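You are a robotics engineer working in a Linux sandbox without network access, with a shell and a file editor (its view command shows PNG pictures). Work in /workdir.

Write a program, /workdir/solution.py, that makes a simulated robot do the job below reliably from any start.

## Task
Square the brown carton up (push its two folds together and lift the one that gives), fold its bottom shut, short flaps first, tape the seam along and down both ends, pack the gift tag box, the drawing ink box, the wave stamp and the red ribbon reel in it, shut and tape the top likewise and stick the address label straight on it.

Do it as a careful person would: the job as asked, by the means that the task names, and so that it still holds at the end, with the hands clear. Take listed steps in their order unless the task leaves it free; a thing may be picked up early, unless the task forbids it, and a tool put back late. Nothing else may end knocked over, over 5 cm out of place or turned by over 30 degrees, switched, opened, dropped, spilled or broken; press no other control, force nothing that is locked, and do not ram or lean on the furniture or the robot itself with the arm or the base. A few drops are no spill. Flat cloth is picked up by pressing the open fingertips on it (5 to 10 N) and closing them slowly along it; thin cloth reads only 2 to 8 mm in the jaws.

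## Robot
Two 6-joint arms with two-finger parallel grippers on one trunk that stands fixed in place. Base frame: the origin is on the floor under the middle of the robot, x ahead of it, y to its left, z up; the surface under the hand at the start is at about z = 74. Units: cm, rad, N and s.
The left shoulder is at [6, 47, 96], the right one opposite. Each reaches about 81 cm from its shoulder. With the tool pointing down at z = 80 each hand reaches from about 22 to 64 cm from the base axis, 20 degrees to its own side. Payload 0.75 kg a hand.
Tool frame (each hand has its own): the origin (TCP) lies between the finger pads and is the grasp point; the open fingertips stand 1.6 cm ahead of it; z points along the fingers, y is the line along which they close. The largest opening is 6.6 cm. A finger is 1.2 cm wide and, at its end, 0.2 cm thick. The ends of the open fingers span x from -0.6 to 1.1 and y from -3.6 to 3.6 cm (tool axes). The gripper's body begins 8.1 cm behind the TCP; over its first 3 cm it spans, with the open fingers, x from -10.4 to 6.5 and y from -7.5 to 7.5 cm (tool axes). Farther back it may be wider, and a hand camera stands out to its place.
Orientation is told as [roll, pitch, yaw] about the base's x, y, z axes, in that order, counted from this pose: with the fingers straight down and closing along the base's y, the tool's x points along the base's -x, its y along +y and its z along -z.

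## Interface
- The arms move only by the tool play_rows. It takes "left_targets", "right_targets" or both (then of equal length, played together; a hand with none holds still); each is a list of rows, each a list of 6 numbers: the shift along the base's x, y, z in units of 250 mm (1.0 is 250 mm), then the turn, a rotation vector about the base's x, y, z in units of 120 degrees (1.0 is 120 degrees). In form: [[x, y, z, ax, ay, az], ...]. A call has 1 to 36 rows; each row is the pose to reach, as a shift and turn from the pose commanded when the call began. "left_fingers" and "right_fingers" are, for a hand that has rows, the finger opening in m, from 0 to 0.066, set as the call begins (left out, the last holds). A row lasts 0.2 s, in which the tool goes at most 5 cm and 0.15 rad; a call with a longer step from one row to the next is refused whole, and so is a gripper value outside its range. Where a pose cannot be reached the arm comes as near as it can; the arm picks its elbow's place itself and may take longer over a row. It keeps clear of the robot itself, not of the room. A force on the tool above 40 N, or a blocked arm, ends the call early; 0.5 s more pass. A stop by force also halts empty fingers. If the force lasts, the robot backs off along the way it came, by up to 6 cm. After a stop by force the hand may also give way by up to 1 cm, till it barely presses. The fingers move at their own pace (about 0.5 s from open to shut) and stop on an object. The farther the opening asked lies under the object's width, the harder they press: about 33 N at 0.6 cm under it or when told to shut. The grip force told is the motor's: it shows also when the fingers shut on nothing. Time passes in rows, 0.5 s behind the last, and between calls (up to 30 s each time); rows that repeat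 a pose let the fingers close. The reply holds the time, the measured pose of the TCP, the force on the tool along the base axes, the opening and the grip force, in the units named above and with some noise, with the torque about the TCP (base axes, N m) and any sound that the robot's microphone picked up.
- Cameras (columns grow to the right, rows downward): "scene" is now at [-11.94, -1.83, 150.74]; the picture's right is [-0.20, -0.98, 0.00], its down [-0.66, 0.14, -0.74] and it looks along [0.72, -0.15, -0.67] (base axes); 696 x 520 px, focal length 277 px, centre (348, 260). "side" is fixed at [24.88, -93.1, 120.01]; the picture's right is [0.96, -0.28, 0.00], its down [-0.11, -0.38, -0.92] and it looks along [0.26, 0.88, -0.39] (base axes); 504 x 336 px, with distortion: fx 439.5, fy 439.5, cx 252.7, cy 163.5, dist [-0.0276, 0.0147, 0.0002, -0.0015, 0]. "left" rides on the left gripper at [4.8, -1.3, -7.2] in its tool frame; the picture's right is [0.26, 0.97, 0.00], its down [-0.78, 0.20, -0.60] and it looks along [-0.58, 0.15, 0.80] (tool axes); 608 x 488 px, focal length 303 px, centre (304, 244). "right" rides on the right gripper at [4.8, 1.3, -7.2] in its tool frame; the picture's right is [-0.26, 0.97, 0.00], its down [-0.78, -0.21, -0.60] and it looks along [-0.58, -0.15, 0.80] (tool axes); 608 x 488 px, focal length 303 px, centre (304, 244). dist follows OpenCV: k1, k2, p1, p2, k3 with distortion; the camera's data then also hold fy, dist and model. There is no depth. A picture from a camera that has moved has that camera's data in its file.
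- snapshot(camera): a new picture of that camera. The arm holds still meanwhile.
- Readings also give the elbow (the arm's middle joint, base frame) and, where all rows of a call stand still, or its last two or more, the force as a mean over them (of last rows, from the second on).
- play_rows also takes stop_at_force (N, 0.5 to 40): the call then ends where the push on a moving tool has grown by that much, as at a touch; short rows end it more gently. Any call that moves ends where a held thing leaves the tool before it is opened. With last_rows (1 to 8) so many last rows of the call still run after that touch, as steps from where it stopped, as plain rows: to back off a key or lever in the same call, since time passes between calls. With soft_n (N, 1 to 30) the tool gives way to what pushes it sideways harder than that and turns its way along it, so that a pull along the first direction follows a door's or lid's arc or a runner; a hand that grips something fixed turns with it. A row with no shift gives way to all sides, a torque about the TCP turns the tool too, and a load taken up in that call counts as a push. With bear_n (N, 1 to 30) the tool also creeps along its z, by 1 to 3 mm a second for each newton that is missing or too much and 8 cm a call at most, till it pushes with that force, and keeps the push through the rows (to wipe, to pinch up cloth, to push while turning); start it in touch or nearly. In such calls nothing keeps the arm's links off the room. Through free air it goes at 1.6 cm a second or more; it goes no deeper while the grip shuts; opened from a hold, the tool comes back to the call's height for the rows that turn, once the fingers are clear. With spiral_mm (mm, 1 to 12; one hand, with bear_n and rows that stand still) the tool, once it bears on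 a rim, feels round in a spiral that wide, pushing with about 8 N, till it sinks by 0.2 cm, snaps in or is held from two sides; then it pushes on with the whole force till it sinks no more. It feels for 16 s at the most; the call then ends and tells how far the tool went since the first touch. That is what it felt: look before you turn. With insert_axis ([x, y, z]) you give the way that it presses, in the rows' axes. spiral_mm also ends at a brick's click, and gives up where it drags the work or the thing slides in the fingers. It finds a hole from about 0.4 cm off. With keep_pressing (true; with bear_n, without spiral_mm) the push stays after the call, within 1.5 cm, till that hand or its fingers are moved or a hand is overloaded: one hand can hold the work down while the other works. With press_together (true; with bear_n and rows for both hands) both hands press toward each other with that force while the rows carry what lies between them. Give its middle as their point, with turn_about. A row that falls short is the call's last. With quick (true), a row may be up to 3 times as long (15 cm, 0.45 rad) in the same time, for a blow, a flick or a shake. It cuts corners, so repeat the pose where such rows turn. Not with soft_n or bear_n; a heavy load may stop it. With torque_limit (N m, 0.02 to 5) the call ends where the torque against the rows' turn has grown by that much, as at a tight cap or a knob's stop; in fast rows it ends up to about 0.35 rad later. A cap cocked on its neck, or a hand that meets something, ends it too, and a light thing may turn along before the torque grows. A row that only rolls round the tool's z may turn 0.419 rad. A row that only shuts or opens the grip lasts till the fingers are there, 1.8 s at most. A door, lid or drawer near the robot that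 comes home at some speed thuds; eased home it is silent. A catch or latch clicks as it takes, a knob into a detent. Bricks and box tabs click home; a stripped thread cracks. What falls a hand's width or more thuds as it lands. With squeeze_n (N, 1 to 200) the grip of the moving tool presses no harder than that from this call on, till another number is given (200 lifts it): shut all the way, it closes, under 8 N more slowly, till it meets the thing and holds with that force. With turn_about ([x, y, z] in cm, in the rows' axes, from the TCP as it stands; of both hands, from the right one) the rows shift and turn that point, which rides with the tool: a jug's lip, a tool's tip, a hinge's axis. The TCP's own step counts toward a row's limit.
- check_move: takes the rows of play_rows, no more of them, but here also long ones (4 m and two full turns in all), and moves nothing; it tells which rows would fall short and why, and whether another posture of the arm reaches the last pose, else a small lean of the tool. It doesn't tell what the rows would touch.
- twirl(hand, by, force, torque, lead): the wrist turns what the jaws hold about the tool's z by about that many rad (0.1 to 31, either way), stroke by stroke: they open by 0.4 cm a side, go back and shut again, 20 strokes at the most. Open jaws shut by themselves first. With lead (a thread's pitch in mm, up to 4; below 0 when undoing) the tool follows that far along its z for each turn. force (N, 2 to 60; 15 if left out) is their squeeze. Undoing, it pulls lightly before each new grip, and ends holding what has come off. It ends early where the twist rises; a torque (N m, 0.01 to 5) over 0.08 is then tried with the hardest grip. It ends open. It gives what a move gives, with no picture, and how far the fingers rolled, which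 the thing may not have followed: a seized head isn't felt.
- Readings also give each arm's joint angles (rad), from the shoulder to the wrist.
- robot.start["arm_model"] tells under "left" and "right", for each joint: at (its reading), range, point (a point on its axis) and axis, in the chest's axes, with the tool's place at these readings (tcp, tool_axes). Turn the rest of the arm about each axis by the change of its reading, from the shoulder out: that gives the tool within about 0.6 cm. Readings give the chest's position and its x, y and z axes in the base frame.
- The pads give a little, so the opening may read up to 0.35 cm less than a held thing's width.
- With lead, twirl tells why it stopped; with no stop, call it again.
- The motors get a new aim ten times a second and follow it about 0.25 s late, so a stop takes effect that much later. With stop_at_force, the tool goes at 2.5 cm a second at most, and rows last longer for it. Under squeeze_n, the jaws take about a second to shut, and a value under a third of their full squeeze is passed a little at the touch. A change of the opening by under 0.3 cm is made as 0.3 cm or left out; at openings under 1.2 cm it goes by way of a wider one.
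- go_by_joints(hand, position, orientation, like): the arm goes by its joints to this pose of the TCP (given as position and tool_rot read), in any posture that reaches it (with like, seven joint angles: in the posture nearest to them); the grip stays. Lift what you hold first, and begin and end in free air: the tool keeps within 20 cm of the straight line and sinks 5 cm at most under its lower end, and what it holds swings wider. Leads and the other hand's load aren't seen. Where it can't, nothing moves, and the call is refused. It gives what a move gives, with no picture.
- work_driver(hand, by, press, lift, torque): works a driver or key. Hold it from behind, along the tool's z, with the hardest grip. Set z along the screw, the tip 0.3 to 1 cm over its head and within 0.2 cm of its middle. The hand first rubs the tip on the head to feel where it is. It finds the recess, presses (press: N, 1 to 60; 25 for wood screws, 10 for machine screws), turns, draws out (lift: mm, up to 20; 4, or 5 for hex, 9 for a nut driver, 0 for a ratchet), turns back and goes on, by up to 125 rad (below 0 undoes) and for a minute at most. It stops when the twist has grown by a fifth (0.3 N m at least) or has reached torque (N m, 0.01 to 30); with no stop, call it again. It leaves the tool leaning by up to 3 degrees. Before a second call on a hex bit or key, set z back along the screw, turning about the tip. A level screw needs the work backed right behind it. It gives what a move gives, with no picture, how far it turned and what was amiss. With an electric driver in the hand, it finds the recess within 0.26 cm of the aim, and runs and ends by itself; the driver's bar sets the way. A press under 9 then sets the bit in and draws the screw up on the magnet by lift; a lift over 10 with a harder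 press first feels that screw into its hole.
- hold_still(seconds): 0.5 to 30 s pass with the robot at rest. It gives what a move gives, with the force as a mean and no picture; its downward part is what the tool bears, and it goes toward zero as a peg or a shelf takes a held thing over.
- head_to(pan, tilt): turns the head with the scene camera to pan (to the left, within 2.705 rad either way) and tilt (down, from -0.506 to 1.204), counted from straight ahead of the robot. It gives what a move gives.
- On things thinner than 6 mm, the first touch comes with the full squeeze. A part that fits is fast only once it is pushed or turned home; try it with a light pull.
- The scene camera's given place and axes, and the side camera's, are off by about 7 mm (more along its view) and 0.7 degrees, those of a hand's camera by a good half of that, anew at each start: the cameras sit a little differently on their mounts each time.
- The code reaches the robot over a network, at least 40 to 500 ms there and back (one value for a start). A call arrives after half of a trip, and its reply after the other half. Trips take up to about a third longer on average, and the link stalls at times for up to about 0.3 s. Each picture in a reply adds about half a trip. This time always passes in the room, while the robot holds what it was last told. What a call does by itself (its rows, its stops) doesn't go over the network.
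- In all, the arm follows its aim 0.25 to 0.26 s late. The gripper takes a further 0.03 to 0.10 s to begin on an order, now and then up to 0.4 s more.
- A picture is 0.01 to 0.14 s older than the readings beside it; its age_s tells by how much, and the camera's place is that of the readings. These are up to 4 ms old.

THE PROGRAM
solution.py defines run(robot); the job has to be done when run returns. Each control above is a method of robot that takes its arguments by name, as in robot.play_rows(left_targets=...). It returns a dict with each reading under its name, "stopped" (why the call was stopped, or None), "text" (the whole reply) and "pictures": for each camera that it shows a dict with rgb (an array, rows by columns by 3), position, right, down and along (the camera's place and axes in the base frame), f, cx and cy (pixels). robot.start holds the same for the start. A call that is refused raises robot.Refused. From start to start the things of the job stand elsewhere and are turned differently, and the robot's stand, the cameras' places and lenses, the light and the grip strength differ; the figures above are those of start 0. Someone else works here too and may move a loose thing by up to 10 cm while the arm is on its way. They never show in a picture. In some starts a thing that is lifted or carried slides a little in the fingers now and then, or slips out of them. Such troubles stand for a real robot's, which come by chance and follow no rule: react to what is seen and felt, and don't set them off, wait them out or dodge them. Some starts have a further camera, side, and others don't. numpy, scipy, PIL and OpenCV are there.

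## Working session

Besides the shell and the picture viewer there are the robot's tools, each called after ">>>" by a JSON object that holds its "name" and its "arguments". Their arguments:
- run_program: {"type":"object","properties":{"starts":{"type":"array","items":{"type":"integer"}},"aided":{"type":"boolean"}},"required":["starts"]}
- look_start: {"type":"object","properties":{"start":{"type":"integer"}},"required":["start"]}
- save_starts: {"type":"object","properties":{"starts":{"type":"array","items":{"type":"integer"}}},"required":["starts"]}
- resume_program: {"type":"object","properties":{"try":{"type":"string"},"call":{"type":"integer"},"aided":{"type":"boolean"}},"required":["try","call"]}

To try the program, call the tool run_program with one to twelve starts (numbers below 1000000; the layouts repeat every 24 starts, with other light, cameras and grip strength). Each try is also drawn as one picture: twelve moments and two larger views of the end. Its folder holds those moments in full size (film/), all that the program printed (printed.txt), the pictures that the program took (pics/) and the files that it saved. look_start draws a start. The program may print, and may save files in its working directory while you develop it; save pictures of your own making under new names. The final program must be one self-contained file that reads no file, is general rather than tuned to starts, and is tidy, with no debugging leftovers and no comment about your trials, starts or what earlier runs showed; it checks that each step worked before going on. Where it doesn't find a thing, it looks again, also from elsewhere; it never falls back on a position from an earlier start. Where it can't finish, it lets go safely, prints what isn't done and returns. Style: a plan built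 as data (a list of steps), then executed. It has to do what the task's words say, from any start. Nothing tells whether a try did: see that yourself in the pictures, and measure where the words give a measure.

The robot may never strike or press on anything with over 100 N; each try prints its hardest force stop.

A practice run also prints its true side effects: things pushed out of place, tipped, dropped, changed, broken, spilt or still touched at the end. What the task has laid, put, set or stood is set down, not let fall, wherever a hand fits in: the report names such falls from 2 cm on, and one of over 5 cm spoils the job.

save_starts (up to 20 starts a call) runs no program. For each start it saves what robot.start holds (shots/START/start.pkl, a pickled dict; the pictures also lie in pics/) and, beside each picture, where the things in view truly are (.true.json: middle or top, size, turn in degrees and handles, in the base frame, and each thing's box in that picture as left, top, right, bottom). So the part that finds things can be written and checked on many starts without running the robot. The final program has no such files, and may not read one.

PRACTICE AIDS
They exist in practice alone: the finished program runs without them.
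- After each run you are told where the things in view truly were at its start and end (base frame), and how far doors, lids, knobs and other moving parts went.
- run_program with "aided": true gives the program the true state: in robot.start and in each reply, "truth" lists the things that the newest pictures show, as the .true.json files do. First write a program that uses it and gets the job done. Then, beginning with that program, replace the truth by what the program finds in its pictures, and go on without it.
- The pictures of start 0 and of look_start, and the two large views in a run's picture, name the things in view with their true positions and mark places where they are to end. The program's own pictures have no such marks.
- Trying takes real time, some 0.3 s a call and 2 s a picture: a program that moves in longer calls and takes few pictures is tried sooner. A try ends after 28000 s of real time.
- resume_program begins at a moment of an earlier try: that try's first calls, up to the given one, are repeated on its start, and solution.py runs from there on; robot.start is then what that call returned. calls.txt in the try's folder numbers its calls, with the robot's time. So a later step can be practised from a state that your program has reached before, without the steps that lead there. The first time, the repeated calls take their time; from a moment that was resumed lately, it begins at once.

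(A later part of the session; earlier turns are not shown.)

```bash
cd /workdir; cat src/b_arms.py
```

```text
# ---------------------------------------------------------------- the arms

HANDS = ('left', 'right')
OTHER = {'left': 'right', 'right': 'left'}
UPPER_ARM, FOREARM, WRIST, ELBOW_BEND = 30.594, 30.0, 20.0, 0.1974
LOW_STOPS = vec(-3.054, -1.815, 0.62, -3.054, -1.832, -3.054)
HIGH_STOPS = vec(3.054, 1.2217, 3.106, 3.054, 2.199, 3.054)
TRAILING = vec(1.5, 10, 7, 3, 3, 4) / 1000
STIFFNESS = vec(86, 270, 225, 35, 75, 20) * 100
WIDEST, REACH = 6.6, 59.3
HAND_HULL = np.vstack([cuboid((0,), (-3.6, 3.6), (TIP,)), cuboid((-2.2, 2.2), (-8, 8), (-6.5, -9.5)),
                       cuboid((6.5,), (-3, 3), (-7, -9)), cuboid((-10.4,), (-2.5, 2.5), (-10, -13.5)),
                       cuboid((-3, 3), (-3, 3), (-WRIST,))])


class Slipped(Trouble):
    """What the fingers held has left them."""


class Arm:
    """One arm's kinematics, its latest readings and what it has been told.

    A pose is (TCP, tool axes).  misread: what has to be added to the joints' readings; offset: how far the hand has been
    seen off besides; load: the corners of what is held; bearing: where pushes act; the last two in the tool's axes.
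    """

    def __init__(self, name):
        self.name, self.sense = name, -1.0 if name == 'left' else 1.0
        self.shoulder = vec(6, -47 * self.sense, 96)
        self.pose = self.goal = self.sent = self.joints = self.aimed = self.force = self.width = self.squeeze = None
        self.trim = self.push = self.offset = self.bearing = NONE
        self.lag = self.misread = np.zeros(6)
        self.load = None

    def read(self, reply):
        self.joints = np.delete(vec(*reply[f'{self.name}_joint angles']), 2) + self.misread
        self.pose = self.chain(self.joints)[0]
        self.force = vec(*reply[f'{self.name}_contact_force'])
        self.width, self.squeeze = reply[f'{self.name}_gripper_width'], reply[f'{self.name}_grasp_force']

    def room(self, joints):
        """The least distance from the joints' stops."""
        return float(np.minimum(joints - self.misread - LOW_STOPS, HIGH_STOPS - joints + self.misread).min())

    def as_read(self, joints):
        """The pose that the robot takes these true joint angles for."""
        return self.chain(joints - self.misread)[0]

    def rest(self):
        """Take the measured pose for the commanded one."""
        self.goal, self.sent, self.aimed = self.pose, self.as_read(self.joints), self.joints
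        self.trim = self.push = NONE

    def seen_off(self, by):
        """The hand has been seen so far from where it was thought to be; this holds till it travels elsewhere."""
        self.offset, self.shoulder = self.offset + by, self.shoulder + by
        self.pose, self.goal, self.sent = (shifted(pose, by) for pose in (self.pose, self.goal, self.sent))

    def catch_up(self, free):
        """Trim the command by what the hand is off its goal along these base axes."""
        trim = self.trim + 0.8 * np.clip(self.goal[0] - self.pose[0], -1.5, 1.5) * free
        self.trim = trim * 3 / max(3, norm(trim))

    def chain(self, joints):
        """The pose, the elbow, the wrist and the axes of the six joints."""
        waist = rot_z(self.sense * joints[0])
        elbow = self.shoulder + waist @ rot_y(joints[1] + ELBOW_BEND)[:, 2] * UPPER_ARM
        forearm = waist @ rot_y(joints[1] + joints[2])
        wrist = elbow + forearm[:, 2] * FOREARM
        rolled = forearm @ rot_z(self.sense * joints[3])
        axes = rolled @ rot_y(joints[4]) @ rot_z(self.sense * joints[5])
        pins = [self.sense * UP, waist[:, 1], waist[:, 1], self.sense * forearm[:, 2], rolled[:, 1], self.sense * axes[:, 2]]
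        return (wrist + axes[:, 2] * WRIST, axes), elbow, wrist, np.array(pins)

    def postures(self, pose):
        """Both sets of joint angles that give a pose, whatever the joints' stops."""
        x, y, z = pose[0] - pose[1][:, 2] * WRIST - self.shoulder
        span = math.sqrt(x * x + y * y + z * z)
        if not 5 < span < UPPER_ARM + FOREARM - 0.01:
            return []
        waist, slope = math.atan2(y, x), math.atan2(math.hypot(x, y), z)
        upper = slope - math.acos((UPPER_ARM ** 2 + span ** 2 - FOREARM ** 2) / (2 * UPPER_ARM * span)) - ELBOW_BEND
        fore = slope + math.acos((FOREARM ** 2 + span ** 2 - UPPER_ARM ** 2) / (2 * FOREARM * span))
        m = (rot_z(waist) @ rot_y(fore)).T @ pose[1]
        bend = math.acos(min(1.0, max(-1.0, m[2, 2])))
        return [vec(self.sense * waist, upper, fore - upper, self.sense * math.atan2(k * m[1, 2], k * m[0, 2]),
                    k * bend, self.sense * math.atan2(k * m[2, 1], -k * m[2, 0])) for k in (1, -1)]

    def nearest(self, pose, joints):
        return min(self.postures(pose), key=lambda q: abs(q - joints)[3:5].sum(), default=None)

    def room_along(self, joints, path):
        """The least distance from the joints' stops and from a straight wrist along a path; below 0 if it is not possible."""
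        room, last = self.room(joints), path[0]
        for pose in path[1:]:
            distance, angle = gap(last, pose)
            for part in between(last, pose, math.ceil(max(distance / 4, angle / 0.15, 1))):
                following = self.nearest(part, joints)
                if following is None or abs(following - joints).max() > 0.9:
                    return -1.0
                joints, room = following, min(room, self.room(following), abs(following[4]) - 0.1)
            last = pose
        return room

    def posture_for(self, path):
        """The room along a path and the joint angles to begin it with."""
        options = [(self.room_along(q, path), q) for q in self.postures(path[0])]
        return max(options, key=lambda o: min(o[0], 0.25) + 0.1 * (o[1][4] > 0) * (o[0] > 0.05), default=(-1.0, None))

    def within_reach(self, pose):
        """The pose, drawn in if it is a little too far off."""
        out = pose[0] - pose[1][:, 2] * WRIST - self.shoulder
        return shifted(pose, -unit(out) * np.clip(norm(out) - REACH, 0, 3))

    def commands(self, path, push):
        """What to command so that the soft joints follow a path and press with a force: (pose, joints' state) a row."""
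        lag, last, rows = self.lag, self.aimed, []
        for i, pose in enumerate(path):
            joints = self.nearest(self.within_reach(shifted(pose, self.trim)), last)
            if joints is None or self.room(joints) < min(-0.1, self.room(last) - 1e-6) or abs(joints - last).max() > 0.7:
                raise Trouble(f'the {self.name} arm cannot follow its path at {np.round(pose[0])}')
            lag, last = np.clip(lag + (joints - last) / 0.012, -1, 1), joints
            (tcp, axes), elbow, wrist, pins = self.chain(joints)
            levers = np.cross(pins, tcp - np.array([self.shoulder, self.shoulder, elbow, wrist, wrist, wrist]))
            yielding = (levers + np.cross(pins, axes @ self.bearing)) / STIFFNESS[:, None]
            upper, fore, hand = np.diff([self.shoulder, elbow, wrist, tcp], axis=0) @ np.cross(pins[1], UP) / (30, 30, 20)
            sag = vec(0, 12 * upper + 11 * fore + 3 * hand, 6 * fore + 3 * hand, -0.55 * levers[3, 2], -0.25 * levers[4, 2], 0) / 1000
            force = self.push + (push - self.push) * min(1, (i + 1) / min(len(path), 4))
            told = np.clip(joints + TRAILING * lag - sag + yielding @ force, LOW_STOPS + self.misread - 0.01, HIGH_STOPS + self.misread + 0.01)
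            rows.append((self.as_read(told), (lag, joints)))
        return rows

    def lowest(self, pose=None):
        """The height of the lowest point of hand and load."""
        tcp, axes = pose or self.pose
        return tcp[2] + (np.vstack([HAND_HULL, HAND_HULL if self.load is None else self.load]) @ axes[2]).min()

    def raised(self, pose, floor):
        """The pose lifted till hand and load clear a height, and drawn in if the arm is too short for that."""
        tcp = pose[0] + UP * max(0.0, floor - self.lowest(pose))
        out = tcp - pose[1][:, 2] * WRIST - self.shoulder
        if tcp[2] > pose[0][2] and norm(out) > 58:
            tcp = tcp - unit(at_height(out, 0)) * (norm(out[:2]) - math.sqrt(58 ** 2 - out[2] ** 2))
        return tcp, pose[1]

    def sweep(self, first, last, floor):
        """A path that is straight in the joints but keeps above a height."""
        for count in range(2, 120):
            path = [self.chain(first + (last - first) * i / count)[0] for i in range(count + 1)]
            steps = np.array([gap(a, b) for a, b in zip(path, path[1:])]).max(0)
            if steps[0] < 4.4 and steps[1] < 0.135 and abs(last - first).max() / count < 0.2:
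                break
        return [self.raised(pose, floor) for pose in path[1:]]


class Motion:
    """Moves the two arms along paths."""

    def __init__(self, robot):
        self.robot = robot
        self.left, self.right = Arm('left'), Arm('right')
        self.arms = {'left': self.left, 'right': self.right}
        self.heard = []
        self.read(robot.start)
        for arm in self.arms.values():
            arm.rest()

    def read(self, reply):
        for arm in self.arms.values():
            arm.read(reply)
        self.heard += str(reply.get('heard') or '').replace(',', ' ').split()

    def play(self, paths, fingers=None, push=None, **options):
        """Play one path for each named hand, a pose a row."""
        count = max(map(len, paths.values()))
        paths = {hand: path + path[-1:] * (count - len(path)) for hand, path in paths.items()}
        push = {hand: (push or {}).get(hand, self.arms[hand].push) for hand in paths}
        options.update({f'{hand}_fingers': min(width, WIDEST) / 100 for hand, width in (fingers or {}).items()})
        for _ in range(8):
            paths = self._play_till_stop(paths, push, options)
            if not paths:
                return
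        raise Trouble('the arm stops again and again')

    def _play_till_stop(self, paths, push, options):
        """Returns what is left of the paths after a harmless stop."""
        arms = [self.arms[hand] for hand in paths]
        rows, last = [], [arm.sent for arm in arms]
        for i, row in enumerate(zip(*(arm.commands(paths[arm.name], push[arm.name]) for arm in arms))):
            steps = np.array([gap(a, b[0]) for a, b in zip(last, row)]).max(0)
            parts = math.ceil(max(steps[0] / 4.9, steps[1] / 0.147, 1))
            rows += [(i, poses, [state for _, state in row]) for poses in zip(*(between(a, b[0], parts) for a, b in zip(last, row)))]
            last = rows[-1][1]
        for first in range(0, len(rows), 36):
            chunk = rows[first:first + 36]
            targets = {f'{arm.name}_targets': [[*((poses[k][0] - arm.sent[0]) / 25).tolist(),
                                                *(log_rot(poses[k][1] @ arm.sent[1].T) * 1.5 / math.pi).tolist()]
                                               for _, poses, _ in chunk] for k, arm in enumerate(arms)}
            reply = self.robot.play_rows(**targets, **options)
            self.read(reply)
            short = [key for key in reply if 'out of reach' in key]
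            if reply['stopped'] or short:
                for arm in arms:
                    arm.rest()
                why = reply['stopped'] or short[0]
                if 'left the tool' not in why:
                    raise Trouble(why)
                if any(arm.load is not None and (len(arms) == 1 or f'{arm.name} hand' in why) for arm in arms):
                    raise Slipped(why)
                row = int((re.findall(r'row (\d+)', why) or [1])[0])
                return {hand: path[chunk[min(row, len(chunk)) - 1][0]:] for hand, path in paths.items()}
            for arm, pose, state in zip(arms, *chunk[-1][1:]):
                arm.goal, arm.sent, arm.push = paths[arm.name][chunk[-1][0]], pose, push[arm.name]
                arm.lag, arm.aimed = state
        return None

    def move(self, ways, speed=15.0, spin=0.6, hold=0, **options):
        """Go straight through a pose or a list of poses with each named hand, both in step."""
        ways = {hand: way if isinstance(way, list) else [way] for hand, way in ways.items()}
        paths = {hand: [self.arms[hand].goal] for hand in ways}
        for k in range(max(map(len, ways.values()))):
            ends = {hand: way[min(k, len(way) - 1)] for hand, way in ways.items()}
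            distance, angle = np.array([gap(paths[hand][-1], ends[hand]) for hand in ways]).max(0)
            count = math.ceil(max(distance / speed * 5, angle / spin * 5, 1) - 1e-6)
            for hand in ways:
                paths[hand] += between(paths[hand][-1], ends[hand], count)
        self.play({hand: path[1:] + path[-1:] * hold for hand, path in paths.items()}, **options)

    def shift(self, hand, by, **options):
        self.move({hand: shifted(self.arms[hand].goal, by)}, **options)

    def stay(self, hands, rows=3, **options):
        self.play({hand: [self.arms[hand].goal] * rows for hand in hands}, **options)

    def grip(self, hand, width, rows=4, **options):
        self.stay([hand], rows, fingers={hand: width}, **options)

    def settle(self, *hands, within=0.25, free=(1, 1, 1)):
        """Trim the command till the hands read where they are meant to be, along the base axes in which they are free."""
        for _ in range(3):
            off = [arm for arm in map(self.arms.get, hands) if norm((arm.goal[0] - arm.pose[0]) * free) > within]
            if not off:
                return
            for arm in off:
                arm.catch_up(free)
            self.stay([arm.name for arm in off], 2)

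    def descend(self, hand, pose):
        """Go down to a pose step by step; False, and up again, if something is in the way."""
        arm = self.arms[hand]
        first = arm.goal
        for count, stage in enumerate(between(first, pose, math.ceil(gap(first, pose)[0]))):
            step, before = arm.goal[0][2] - stage[0][2], arm.pose[0][2]
            self.move({hand: stage}, speed=6)
            behind = arm.pose[0][2] - stage[0][2]
            if count == 0:
                arm.trim = arm.trim - UP * np.clip(behind - 0.15, 0, 0.6)
            elif before - arm.pose[0][2] < 0.4 * step and behind > 0.85:
                self.move({hand: first})
                return False
        return True

    def lower(self, hand, pose):
        """Go down to a pose in small steps, but no farther than the hand follows."""
        arm = self.arms[hand]
        for stage in between(arm.goal, pose, math.ceil(gap(arm.goal, pose)[0] / 0.6)):
            before = arm.pose[0][2]
            self.move({hand: stage}, speed=3, hold=1)
            if before - arm.pose[0][2] < 0.2 and arm.pose[0][2] - stage[0][2] > 0.4:
                return False
        return True

    def feel(self, poses):
        """Lower each hand from above its pose in small steps till it sinks no more; returns how far above the pose it is then."""
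        depth = dict.fromkeys(poses, -0.9)
        self.move({hand: shifted(pose, UP * 0.9) for hand, pose in poses.items()}, speed=4, hold=1)
        sinking = list(poses)
        while sinking:
            before = {hand: self.arms[hand].pose[0][2] for hand in sinking}
            for hand in sinking:
                depth[hand] += 0.45
            self.move({hand: shifted(poses[hand], -UP * depth[hand]) for hand in sinking}, speed=2.5, hold=1)
            sinking = [hand for hand in sinking if before[hand] - self.arms[hand].pose[0][2] > 0.15
                       or self.arms[hand].pose[0][2] - self.arms[hand].goal[0][2] < 0.1]
            if max(depth.values()) > 2.6:
                raise Trouble('nothing is felt under the fingers')
        log('felt', *[f'{h} {depth[h]:.1f} {self.arms[h].pose[0][2] - poses[h][0][2]:.2f}' for h in poses])
        return {hand: self.arms[hand].pose[0][2] - pose[0][2] for hand, pose in poses.items()}

    def press(self, poses, force):
        """Feel for what lies under each hand at its pose and press on it."""
        heights = self.feel(poses)
        for hand, height in heights.items():
            self.arms[hand].seen_off(-UP * height)
        self.move(poses, speed=3, hold=1, push=dict.fromkeys(poses, -UP * force))
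        return heights

    def by_joints(self, arm, pose, like):
        joints = arm.nearest(pose, like)
        if joints is None:
            raise Trouble(f'the {arm.name} hand cannot reach {np.round(pose[0])}')
        sent = arm.as_read(joints)
        reply = self.robot.go_by_joints(hand=arm.name, position=(sent[0] - arm.offset).tolist(), orientation=roll_pitch_yaw(sent[1] @ TOOL_DOWN),
                                        like=np.insert(joints - arm.misread, 2, 0).tolist())
        self.read(reply)
        arm.rest()
        if reply['stopped']:
            raise Trouble(reply['stopped'])
        arm.goal, arm.sent, arm.aimed = pose, sent, arm.nearest(pose, arm.joints)

    def take_stock(self):
        """Make sure of what both arms are told, by a small move to a stated pose."""
        for arm in self.arms.values():
            self.by_joints(arm, arm.raised(arm.pose, arm.lowest() + 1), arm.joints)

    def lift(self, hands, floor, push=None):
        """Ease off and rise till these hands clear a height."""
        arms = [self.arms[hand] for hand in hands]
        ups = {arm.name: arm.raised(arm.goal, floor) for arm in arms}
        push = {hand: (push or {}).get(hand, NONE) for hand in hands}
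        if any(gap(ups[arm.name], arm.goal)[0] > 0.2 or norm(arm.push - push[arm.name]) > 0 for arm in arms):
            self.move(ups, speed=18, push=push)

    def travel(self, ways, floor, fingers=None, speed=15.0, push=None):
        """Up, across above a height and down to the first pose of each way, in a posture that can go on along that way."""
        ways = {hand: way if isinstance(way, list) else [way] for hand, way in ways.items()}
        self.lift(list(ways), floor, push)
        paths = {}
        for hand, way in ways.items():
            arm = self.arms[hand]
            arm.seen_off(-arm.offset)
            arm.trim, above = NONE, arm.raised(way[0], floor)
            room, joints = arm.posture_for([above] + way)
            if room < -0.05:
                raise Trouble(f'the {hand} hand cannot reach {np.round(way[0][0])}')
            present = arm.nearest(arm.goal, arm.joints)
            if present[4] * joints[4] < 0 or min(abs(present[4]), abs(joints[4])) < 0.12:
                self.lift([hand], floor + 7, push)
                above = arm.raised(above, floor + 7)
                self.by_joints(arm, above, joints)
                paths[hand] = [above]
            else:
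                paths[hand] = arm.sweep(present, joints, floor)
        self.play(paths, fingers, push)
        if any(gap(self.arms[hand].goal, way[0])[0] > 0.05 for hand, way in ways.items()):
            self.move({hand: way[0] for hand, way in ways.items()}, speed)
```

```bash
cd /workdir; cat tmp/sub.py; cat src/f_handling.py
```

```text
def sub(p,*pairs):
    p='/workdir/'+p; s=open(p).read()
    for a,b in zip(pairs[::2],pairs[1::2]):
        assert a in s,(p,a)
        s=s.replace(a,b)
    open(p,'w').write(s)
def cut(p,a,b,new):
    p='/workdir/'+p; s=open(p).read(); i=s.index(a); j=s.index(b,i+1) if b else len(s)
    open(p,'w').write(s[:i]+new+s[j:])


# ---------------------------------------------------------------- taking and setting down

GUN_GRIP, GUN_CENTRE = vec(4.5, 0, -0.5), vec(9.4, 1.8, 0)
GUN_HULL = np.vstack([cuboid((-6.5, 24.7), (-4.4, 1), (-2.9, 2.9)), drum(12.6, 2.5, 5.3, (-2.9, 2.9), 8)])
GUN_WEIGHT = 4.4
GRASP_CHOICES = ({}, dict(tilts=(-8, 8, 30, 42, 47), beyonds=(-1.8, 1.8)),
                 dict(tilts=(0, 15, 30, 42, 47), askews=(-32, -24, -14, 14, 24, 32), beyonds=(-1.2, 0, 1.2)))
WORKING_GRIPS, CARRYING_GRIPS = ((42, 180), (47, 180), (36, 180)), ((42, 180), (15, 0), (5, 0))


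def hand_points(width):
    fingers = [(x, side * y, TIP - d) for d in np.arange(0, 8.2, 1.35) for side in (1, -1)
               for x in (-0.35 - 0.15 * d, 0.85 + 0.25 * d) for y in (width / 2, width / 2 + 0.2 + 0.4 * d)]
    return np.vstack([fingers, cuboid((-2.2, 2.2), np.linspace(-8, 8, 7), (-7,)), cuboid((4, 6.5), (-3, 0, 3), (-7, -9))])


def obstacles(job, but=None):
    """Upright blocks around what stands on the table: (x, y, yaw), half length, half width, top."""
    blocks = [(goods.place[:3], *(vec(*goods.size[:2]) / 2 * (0.9 if goods.is_round else 1)), TABLE + goods.size[2])
              for goods in job.goods if goods is not but and goods.place is not None]
    blocks += [(job.label[:3], 5.7, 4.0, LABEL_HEIGHT + 0.4), (job.label[:3] + level(job.label[2]) * 3.1, 6.6, 6.1, LABEL_HEIGHT + 0.4)]
    if job.gun is not None:
        blocks.append((job.gun + level(job.gun[2]) * 9 + level(job.gun[2] + 90) * 1.7, 15.7, 6.2, TABLE + 5.8))
    if job.tube is not None:
        blocks.append((job.tube[:3] + level(job.tube[2] - 90) * 7, 12.3, 17.2, TABLE + 1))
    if job.box is not None:
        blocks.append((vec(*job.box.middle[:2], job.box.heading), LENGTH / 2 + 1, WIDTH / 2 + 2, job.floor - 2))
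    return blocks


def clearance(points, blocks):
    least = 9.0
    for (x, y, yaw), half_length, half_width, top in blocks:
        local = (points - vec(x, y, top)) @ yawed(yaw)
        beyond = np.column_stack([abs(local[:, :2]) - (half_length, half_width), local[:, 2]])
        least = min(least, (np.linalg.norm(beyond.clip(0), axis=1) + beyond.max(1).clip(None, 0)).min())
    return least


@dataclass(frozen=True)
class Grasp:
    """askew: how far the hand is turned from the thing's length; beyond: how far beyond its middle the fingertips take it."""
    heading: float
    tilt: float
    askew: float = 0.0
    beyond: float = 0.0

    def pose(self, goods, place):
        ahead = level(self.heading - self.askew) * self.beyond + level(self.heading) * goods.depth / 2 * tand(self.tilt)
        return tip_at(at_height(place, place[3] + goods.size[2] - goods.depth) + ahead, aim(self.heading, self.tilt))


def span(goods, askew):
    """How wide a thing is between fingers that stand askew to it."""
    return goods.size[1] / cosd(askew) + 1.3 * abs(tand(askew))


def opening_for(goods, askew=0):
    return min(WIDEST, span(goods, askew) + 1.9)


def merit(job, hand, goods, place, grasp):
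    """How well a hand can come down around a thing; below 0 if it cannot."""
    pose = grasp.pose(goods, place)
    overhang = abs(grasp.beyond) + goods.size[1] / 2 * abs(tand(grasp.askew)) - goods.size[0] / 2
    room, joints = job.arms[hand].posture_for([shifted(pose, UP * 7), pose])
    if room < 0.04 or span(goods, grasp.askew) > WIDEST - 0.8 or overhang > -0.7:
        return -9.0
    points = pose[0] + hand_points(opening_for(goods, grasp.askew)) @ pose[1].T
    clear = min(clearance(points + UP * rise, obstacles(job, goods)) for rise in (0, 2.5, 5))
    awkward = abs(grasp.tilt - 20) * 0.004 + abs(grasp.askew) * 0.015 + abs(grasp.beyond) * 0.05
    return min(clear - 0.2, 1.0) + min(room, 0.3) * (clear > 0.2) * (joints[4] > 0) - awkward


def best_grasp(job, hand, goods, place, tilts=(20, 8, 30, 42), askews=(0,), beyonds=(0,)):
    """(merit, grasp) of the best way to take a thing."""
    outward = heading_of(place[:3] - job.arms[hand].shoulder)
    grasps = [Grasp(wrap(place[2] + turn + askew), tilt, askew, beyond)
              for turn, tilt, askew, beyond in itertools.product(range(0, 360, goods.period), tilts, askews, beyonds)]
    return max(((merit(job, hand, goods, place, grasp) - abs(wrap(grasp.heading - outward)) * 0.001, grasp)
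                for grasp in grasps if abs(wrap(grasp.heading - outward)) < 125), key=lambda option: option[0])


def without_carton(job, picture):
    """The picture with the carton left out, which is as brown as the stamp."""
    box = job.box
    picture.hide(tube_shape(job.tube) if box is None else box_shape(box.middle[2])(vec(*box.middle[:2], box.heading, box.skew, *box.folds)))
    return picture


def search_goods(job, goods):
    """Look on the table for a thing that is not where it was; it may have tumbled.  False if it is not to be seen."""
    goods.place = None
    taken = obstacles(job)
    for picture in (without_carton(job, picture) for picture in views(job)):
        fits = [(fit_goods(picture, replace(goods, lie=lie), vec(48, y, 0, TABLE), 22), lie) for lie in range(len(goods.lies)) for y in (5, -25, -55, -85)]
        fits = [(fit, lie) for fit, lie in fits if fit.good and fit.edges > 0.65 and clearance(at_height(fit.values, TABLE - 2)[None], taken) > 0]
        log('search', goods.name, *[(lie, np.round(fit.values[:3]).tolist(), round(fit.edges * 100), round(fit.fill * 100)) for fit, lie in fits])
        if fits:
            fit, goods.lie = max(fits, key=lambda option: option[0].edges + 0.3 * option[0].fill)
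            goods.place = np.append(fit.values[:3], TABLE)
            return True
    return False


def know_place(job, goods):
    if goods.place is None and not search_goods(job, goods):
        raise Trouble(f'the {goods.name} is not to be seen')


def look_closely(job, hand, goods):
    """Where the hand's camera sees a thing, or None; if it does not lie as was thought, the other ways are tried."""
    picture = without_carton(job, job.look(hand))
    for reach in (2, 13):
        fit = fit_goods(picture, goods, goods.place, reach)
        if fit.good and fit.edges > 0.75:
            return fit.values
    fits = [fit_goods(picture, replace(goods, lie=lie), goods.place, 13) for lie in range(len(goods.lies))]
    lie = max(range(len(fits)), key=lambda lie: fits[lie].good * (fits[lie].edges + 0.15 * (lie == goods.lie)))
    log('lies', goods.name, lie, [(round(fit.edges * 100), round(fit.fill * 100)) for fit in fits])
    if not fits[lie].good:
        return None
    goods.lie = lie
    return fits[lie].values


def close_in(job, hand, goods, grasp):
    """Bring the open fingers around a thing by the hand's camera; returns the grasp as it then is, or None if the thing is elsewhere."""
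    planned, lie = goods.place, goods.lie
    for first in (True, False):
        place = None if first else find_goods(job.look(hand), goods, goods.place, 3)
        if place is None and (place := look_closely(job, hand, goods)) is None:
            log('lost', goods.name, first)
            goods.place = None
            return None
        goods.place = np.append(place[:3], TABLE)
        turn = 0 if goods.period == 15 else wrap(place[2] + grasp.askew - grasp.heading, goods.period)
        log(goods.name, hand, round(grasp.heading), grasp.tilt, grasp.askew, 'moved', place[:2] - planned[:2], round(turn), 'z', place[3] - 74, 'err', ti(goods.name) and place[:2] - ti(goods.name)[0][:2])
        if norm(place[:2] - planned[:2]) > 4 or abs(turn) > 12 or goods.lie != lie:
            return None
        grasp, place[3] = replace(grasp, heading=grasp.heading + turn), TABLE + np.clip(place[3] - TABLE, -0.4, 0.6)
        pose = grasp.pose(goods, place)
        job.move({hand: shifted(pose, UP * (goods.depth + 1.3))}, speed=8)
        job.settle(hand, within=0.15)
    return grasp if job.descend(hand, pose) else None


def pick(job, hand, goods, **choices):
    """Take a thing from the table; False if this hand cannot get at it."""
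    arm = job.arms[hand]
    for _ in range(5):
        know_place(job, goods)
        worth, grasp = best_grasp(job, hand, goods, goods.place, **choices)
        if worth < -1:
            return False
        pose = grasp.pose(goods, goods.place)
        job.travel({hand: [shifted(pose, UP * 9 - level(grasp.heading) * (6 - grasp.tilt / 10)), pose]}, job.floor, {hand: opening_for(goods, grasp.askew)})
        grasp = close_in(job, hand, goods, grasp)
        if grasp is None:
            continue
        job.grip(hand, 0, 6, squeeze_n=16)
        log('   width', arm.width)
        if not goods.size[1] - 0.65 < arm.width < span(goods, grasp.askew) + 0.35:
            raise Trouble(f'the {goods.name} is not rightly in the fingers ({arm.width} cm)')
        corners = goods.shape(vec(*goods.place[:2], grasp.heading - grasp.askew, TABLE))[0][1]
        arm.load = (corners - arm.pose[0]) @ arm.pose[1]
        job.held[hand], goods.place = (goods, grasp), None
        job.shift(hand, UP * 2.5, speed=6)
        return True
    raise Trouble(f'the {goods.name} does not stay where it is seen')


def check_hold(job, hand):
    if job.arms[hand].width < job.held[hand][0].size[1] - 1:
        raise Slipped(f'the {job.held[hand][0].name} has slipped')


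def put(job, hand, place):
    """Set what a hand holds down on the table."""
    goods, grasp = job.held[hand]
    pose = replace(grasp, heading=place[2] + grasp.askew).pose(goods, place)
    job.travel({hand: [shifted(pose, UP * 2), pose]}, job.floor)
    check_hold(job, hand)
    job.settle(hand, within=0.4)
    job.move({hand: shifted(pose, -UP * 0.15)}, speed=4, hold=1)
    job.arms[hand].load, job.held[hand], goods.place = None, None, place
    job.grip(hand, opening_for(goods, grasp.askew), 3)
    job.shift(hand, UP * (goods.depth + 2), speed=8)


def room_for(job, goods, place):
    body = placed(cuboid(*(np.linspace(-size / 2, size / 2, 4) for size in goods.size[:2]), (-2,)), place, TABLE)
    return min(clearance(body, obstacles(job, goods)), body[:, 0].min() - job.edge)


def drag(job, ways, force):
    """Press with the fingertips at the first pose of each way and drag what is under them along it."""
    job.press({hand: way[0] for hand, way in ways.items()}, force)
    job.move({hand: way[1:] for hand, way in ways.items()}, speed=6, hold=2)
    job.move({hand: shifted(way[-1], UP * 2.5) for hand, way in ways.items()}, speed=8, push=dict.fromkeys(ways, NONE))


def raking_way(goods, place, by, axes):
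    """The fingertips on top of a thing, a little behind its middle so that it does not tip."""
    top = at_height(place, TABLE + goods.size[2] + 0.4) - unit(by) * 1.1 - unit(at_height(axes[:, 2], 0)) * 0.3
    return [tip_at(top + by * share, axes) for share in (0, 0.5, 1)]


def plan_rake(job, goods):
    """The hand, its axes and the shift that bring a thing best within reach."""
    place, options = goods.place, []
    for by in (level(heading) * distance for distance in (5, 8, 12) for heading in range(90, 271, 20)):
        target = place + np.append(by, 0)
        on_table = target[1] <= max(place[1], job.label[1] + 2)
        if not on_table or room_for(job, goods, target) < 0.5 or room_for(job, goods, (place + target) / 2) < -0.5:
            continue
        worth = max(best_grasp(job, hand, goods, target)[0] for hand in HANDS) + 0.5 * abs(unit(by) @ level(place[2]))
        for hand, tilt, turn in itertools.product(HANDS, (28, 38, 46), (0, -25, 25)):
            axes = aim(heading_of(place[:3] - job.arms[hand].shoulder) + turn, tilt)
            way = raking_way(goods, place, by, axes)
            clear = min(clearance(tcp + hand_points(0) @ axes.T, obstacles(job, goods)) for tcp, _ in way)
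            if clear > 0.3 and job.arms[hand].posture_for([shifted(way[0], UP * 6)] + way)[0] > 0.04:
                options.append((worth + min(clear, 1.5) * 0.3 - norm(by) * 0.01 - tilt * 0.003, hand, axes, by))
    if not options:
        raise Trouble(f'no hand can get at the {goods.name}')
    return max(options, key=lambda option: option[0])[1:]


def rake(job, goods):
    """Slide a thing that no hand can take to where one can."""
    hand, axes, by = plan_rake(job, goods)
    planned = goods.place
    way = raking_way(goods, planned, by, axes)
    job.park(OTHER[hand])
    job.travel({hand: [shifted(way[0], UP * 7 - unit(at_height(axes[:, 2], 0)) * 3)] + way}, job.floor, {hand: 5})
    job.settle(hand)
    place = look_closely(job, hand, goods)
    log('rake', goods.name, hand, planned, place, by, ti(goods.name))
    goods.place = None if place is None else np.append(place[:3], TABLE)
    if place is None or norm(place[:2] - planned[:2]) > 4:
        return
    way = raking_way(goods, place, by, axes)
    job.move({hand: shifted(way[0], UP * 2)}, speed=8, fingers={hand: 0})
    job.settle(hand)
    drag(job, {hand: way}, 5)
    goods.place[:2] += by[:2]


def free_place(job, hand, spots):
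    """Of these spots, the first one with room for what a hand holds and where the right hand can take it again."""
    goods, grasp = job.held[hand]
    options = []
    for rank, (x, y) in enumerate(spots):
        outward = heading_of(vec(x, y, 0) - job.arms[hand].shoulder)
        for turn in (0, -35, 35):
            place = vec(x, y, outward + turn, TABLE)
            worth = min(room_for(job, goods, place) - 0.5, merit(job, hand, goods, place, replace(grasp, heading=place[2] + grasp.askew)))
            if worth > 0 and hand == 'left':
                worth = min(worth, best_grasp(job, 'right', goods, place, (20, 30))[0])
            if worth > 0.9:
                return place
            options.append((worth, -rank, turn, place))
    worth, _, _, place = max(options, key=lambda option: option[:3])
    if worth < -0.5:
        raise Trouble(f'there is no room for the {goods.name}')
    return place


def is_aside(job, goods):
    return goods.place is not None and goods.place[1] < -66


def shelf_spots(job):
    return [(job.edge + x, y) for x, y in ((7, -90), (19, -89), (7, -78), (19, -77), (8, -100), (28, -78))]


def set_down(job, hand):
    """The right hand sets what it holds aside; the left one sets it in the middle, for the right one to take."""
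    middle = [(job.edge + x, y) for y in (1, 4, -2, 12) for x in (8, 12, 5, 16, 20)]
    put(job, hand, free_place(job, hand, middle if hand == 'left' else shelf_spots(job)))


def move_one(job, hands, waiting):
    """Move the one of these goods that is best to take; False if none of the hands can take any."""
    for choices in GRASP_CHOICES if 'left' in hands else GRASP_CHOICES[:1]:
        options = [(best_grasp(job, hand, goods, goods.place, **choices)[0], hand, goods) for hand in hands for goods in waiting]
        worth, hand, goods = max(options, key=lambda o: o[0] + 2 * (o[1] == 'right' and o[0] > 0.3))
        if worth > 0.3:
            job.park(OTHER[hand])
            if pick(job, hand, goods, **choices):
                set_down(job, hand)
            return True
    if 'left' in hands:
        rake(job, goods)
    return 'left' in hands


def move_aside(job, hands):
    """Carry the goods out of the carton's way to the right."""
    for _ in range(16):
        for goods in job.goods:
            know_place(job, goods)
        waiting = [goods for goods in job.goods if not is_aside(job, goods)]
        if not waiting or not move_one(job, hands, waiting):
            return
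    raise Trouble('the goods are still in the way')


def gun_way(place, grip):
    """From above the lying gun down to its handle.  grip: the hand's tilt and roll."""
    pose = at_height(place, GUN_MIDDLE) + yawed(place[2]) @ GUN_GRIP, aim(place[2], *grip)
    return [shifted(pose, UP * 8), pose]


def easiest(arm, ways):
    """The key of the first way that leaves the joints room enough, else of the one that leaves most."""
    return max(ways, key=lambda key: min(arm.posture_for([shifted(ways[key][0], UP * 3)] + ways[key])[0], 0.12))


def take_gun(job, grips=WORKING_GRIPS):
    arm = job.right
    if arm.load is not None:
        return
    for _ in range(4):
        planned = job.gun
        grip = easiest(arm, {grip: gun_way(planned, grip) for grip in grips})
        job.travel({'right': gun_way(planned, grip)}, job.floor, {'right': 5.5})
        job.gun = find_gun(job.look('right'), planned, 12)
        t = SPY.fresh.get('blue tape gun')
        log('gun', grip, planned, job.gun, t and (t['handles'], t['yaw']))
        if job.gun is None:
            job.gun = next((found for picture in views(job) if (found := find_gun(picture, planned, 16)) is not None), planned)
        elif norm(job.gun[:2] - planned[:2]) < 3.5 and abs(job.gun[2] - planned[2]) < 8:
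            break
    else:
        raise Trouble('the tape gun is not to be found')
    pose = gun_way(job.gun, grip)[1]
    job.move({'right': shifted(pose, UP * 3.5)}, speed=10)
    job.settle('right')
    job.move({'right': pose}, speed=6, hold=1)
    job.grip('right', 0, 5, squeeze_n=200)
    if not 1.6 < arm.width < 3.0:
        raise Trouble(f'the tape gun is not rightly in the fingers ({arm.width} cm)')
    if job.gun_home is None:
        job.gun_home = job.gun
    arm.load, job.gun, job.gun_grip = (GUN_HULL - GUN_GRIP) @ aim(0, *grip), None, grip
    job.gun_hold = vec(4.7, 0, 0), aim(0, grip[0] + 4, grip[1])
    job.shift('right', UP * 4, speed=6, push={'right': UP * GUN_WEIGHT})


def lay_gun(job, place):
    """Lay the gun down at a place; turned a little about its middle, if the wrist would have to pass its dead point."""
    places = {turn: place + (yawed(place[2]) - yawed(place[2] + turn)) @ GUN_CENTRE + UP * turn for turn in (0, 5, 10, -5, 15, -10, 20, -15, -20)}
    place = places[easiest(job.right, {turn: gun_way(turned, job.gun_grip) for turn, turned in places.items()})]
    pose = gun_way(place, job.gun_grip)[1]
    job.travel({'right': [shifted(pose, UP * 5), pose]}, job.floor + 1.5, push={'right': UP * GUN_WEIGHT})
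    job.move({'right': shifted(pose, UP * 0.6)}, speed=4, push={'right': NONE}, hold=1)
    job.right.load, job.gun = None, place
    job.grip('right', 5.5)
    job.shift('right', UP * 6 - level(place[2]) * job.gun_grip[0] / 20, speed=8)


def park_gun(job):
    take_gun(job, CARRYING_GRIPS)
    lay_gun(job, vec(job.edge + 12, -63, 0))


def return_gun(job):
    take_gun(job)
    lay_gun(job, job.gun_home)
```

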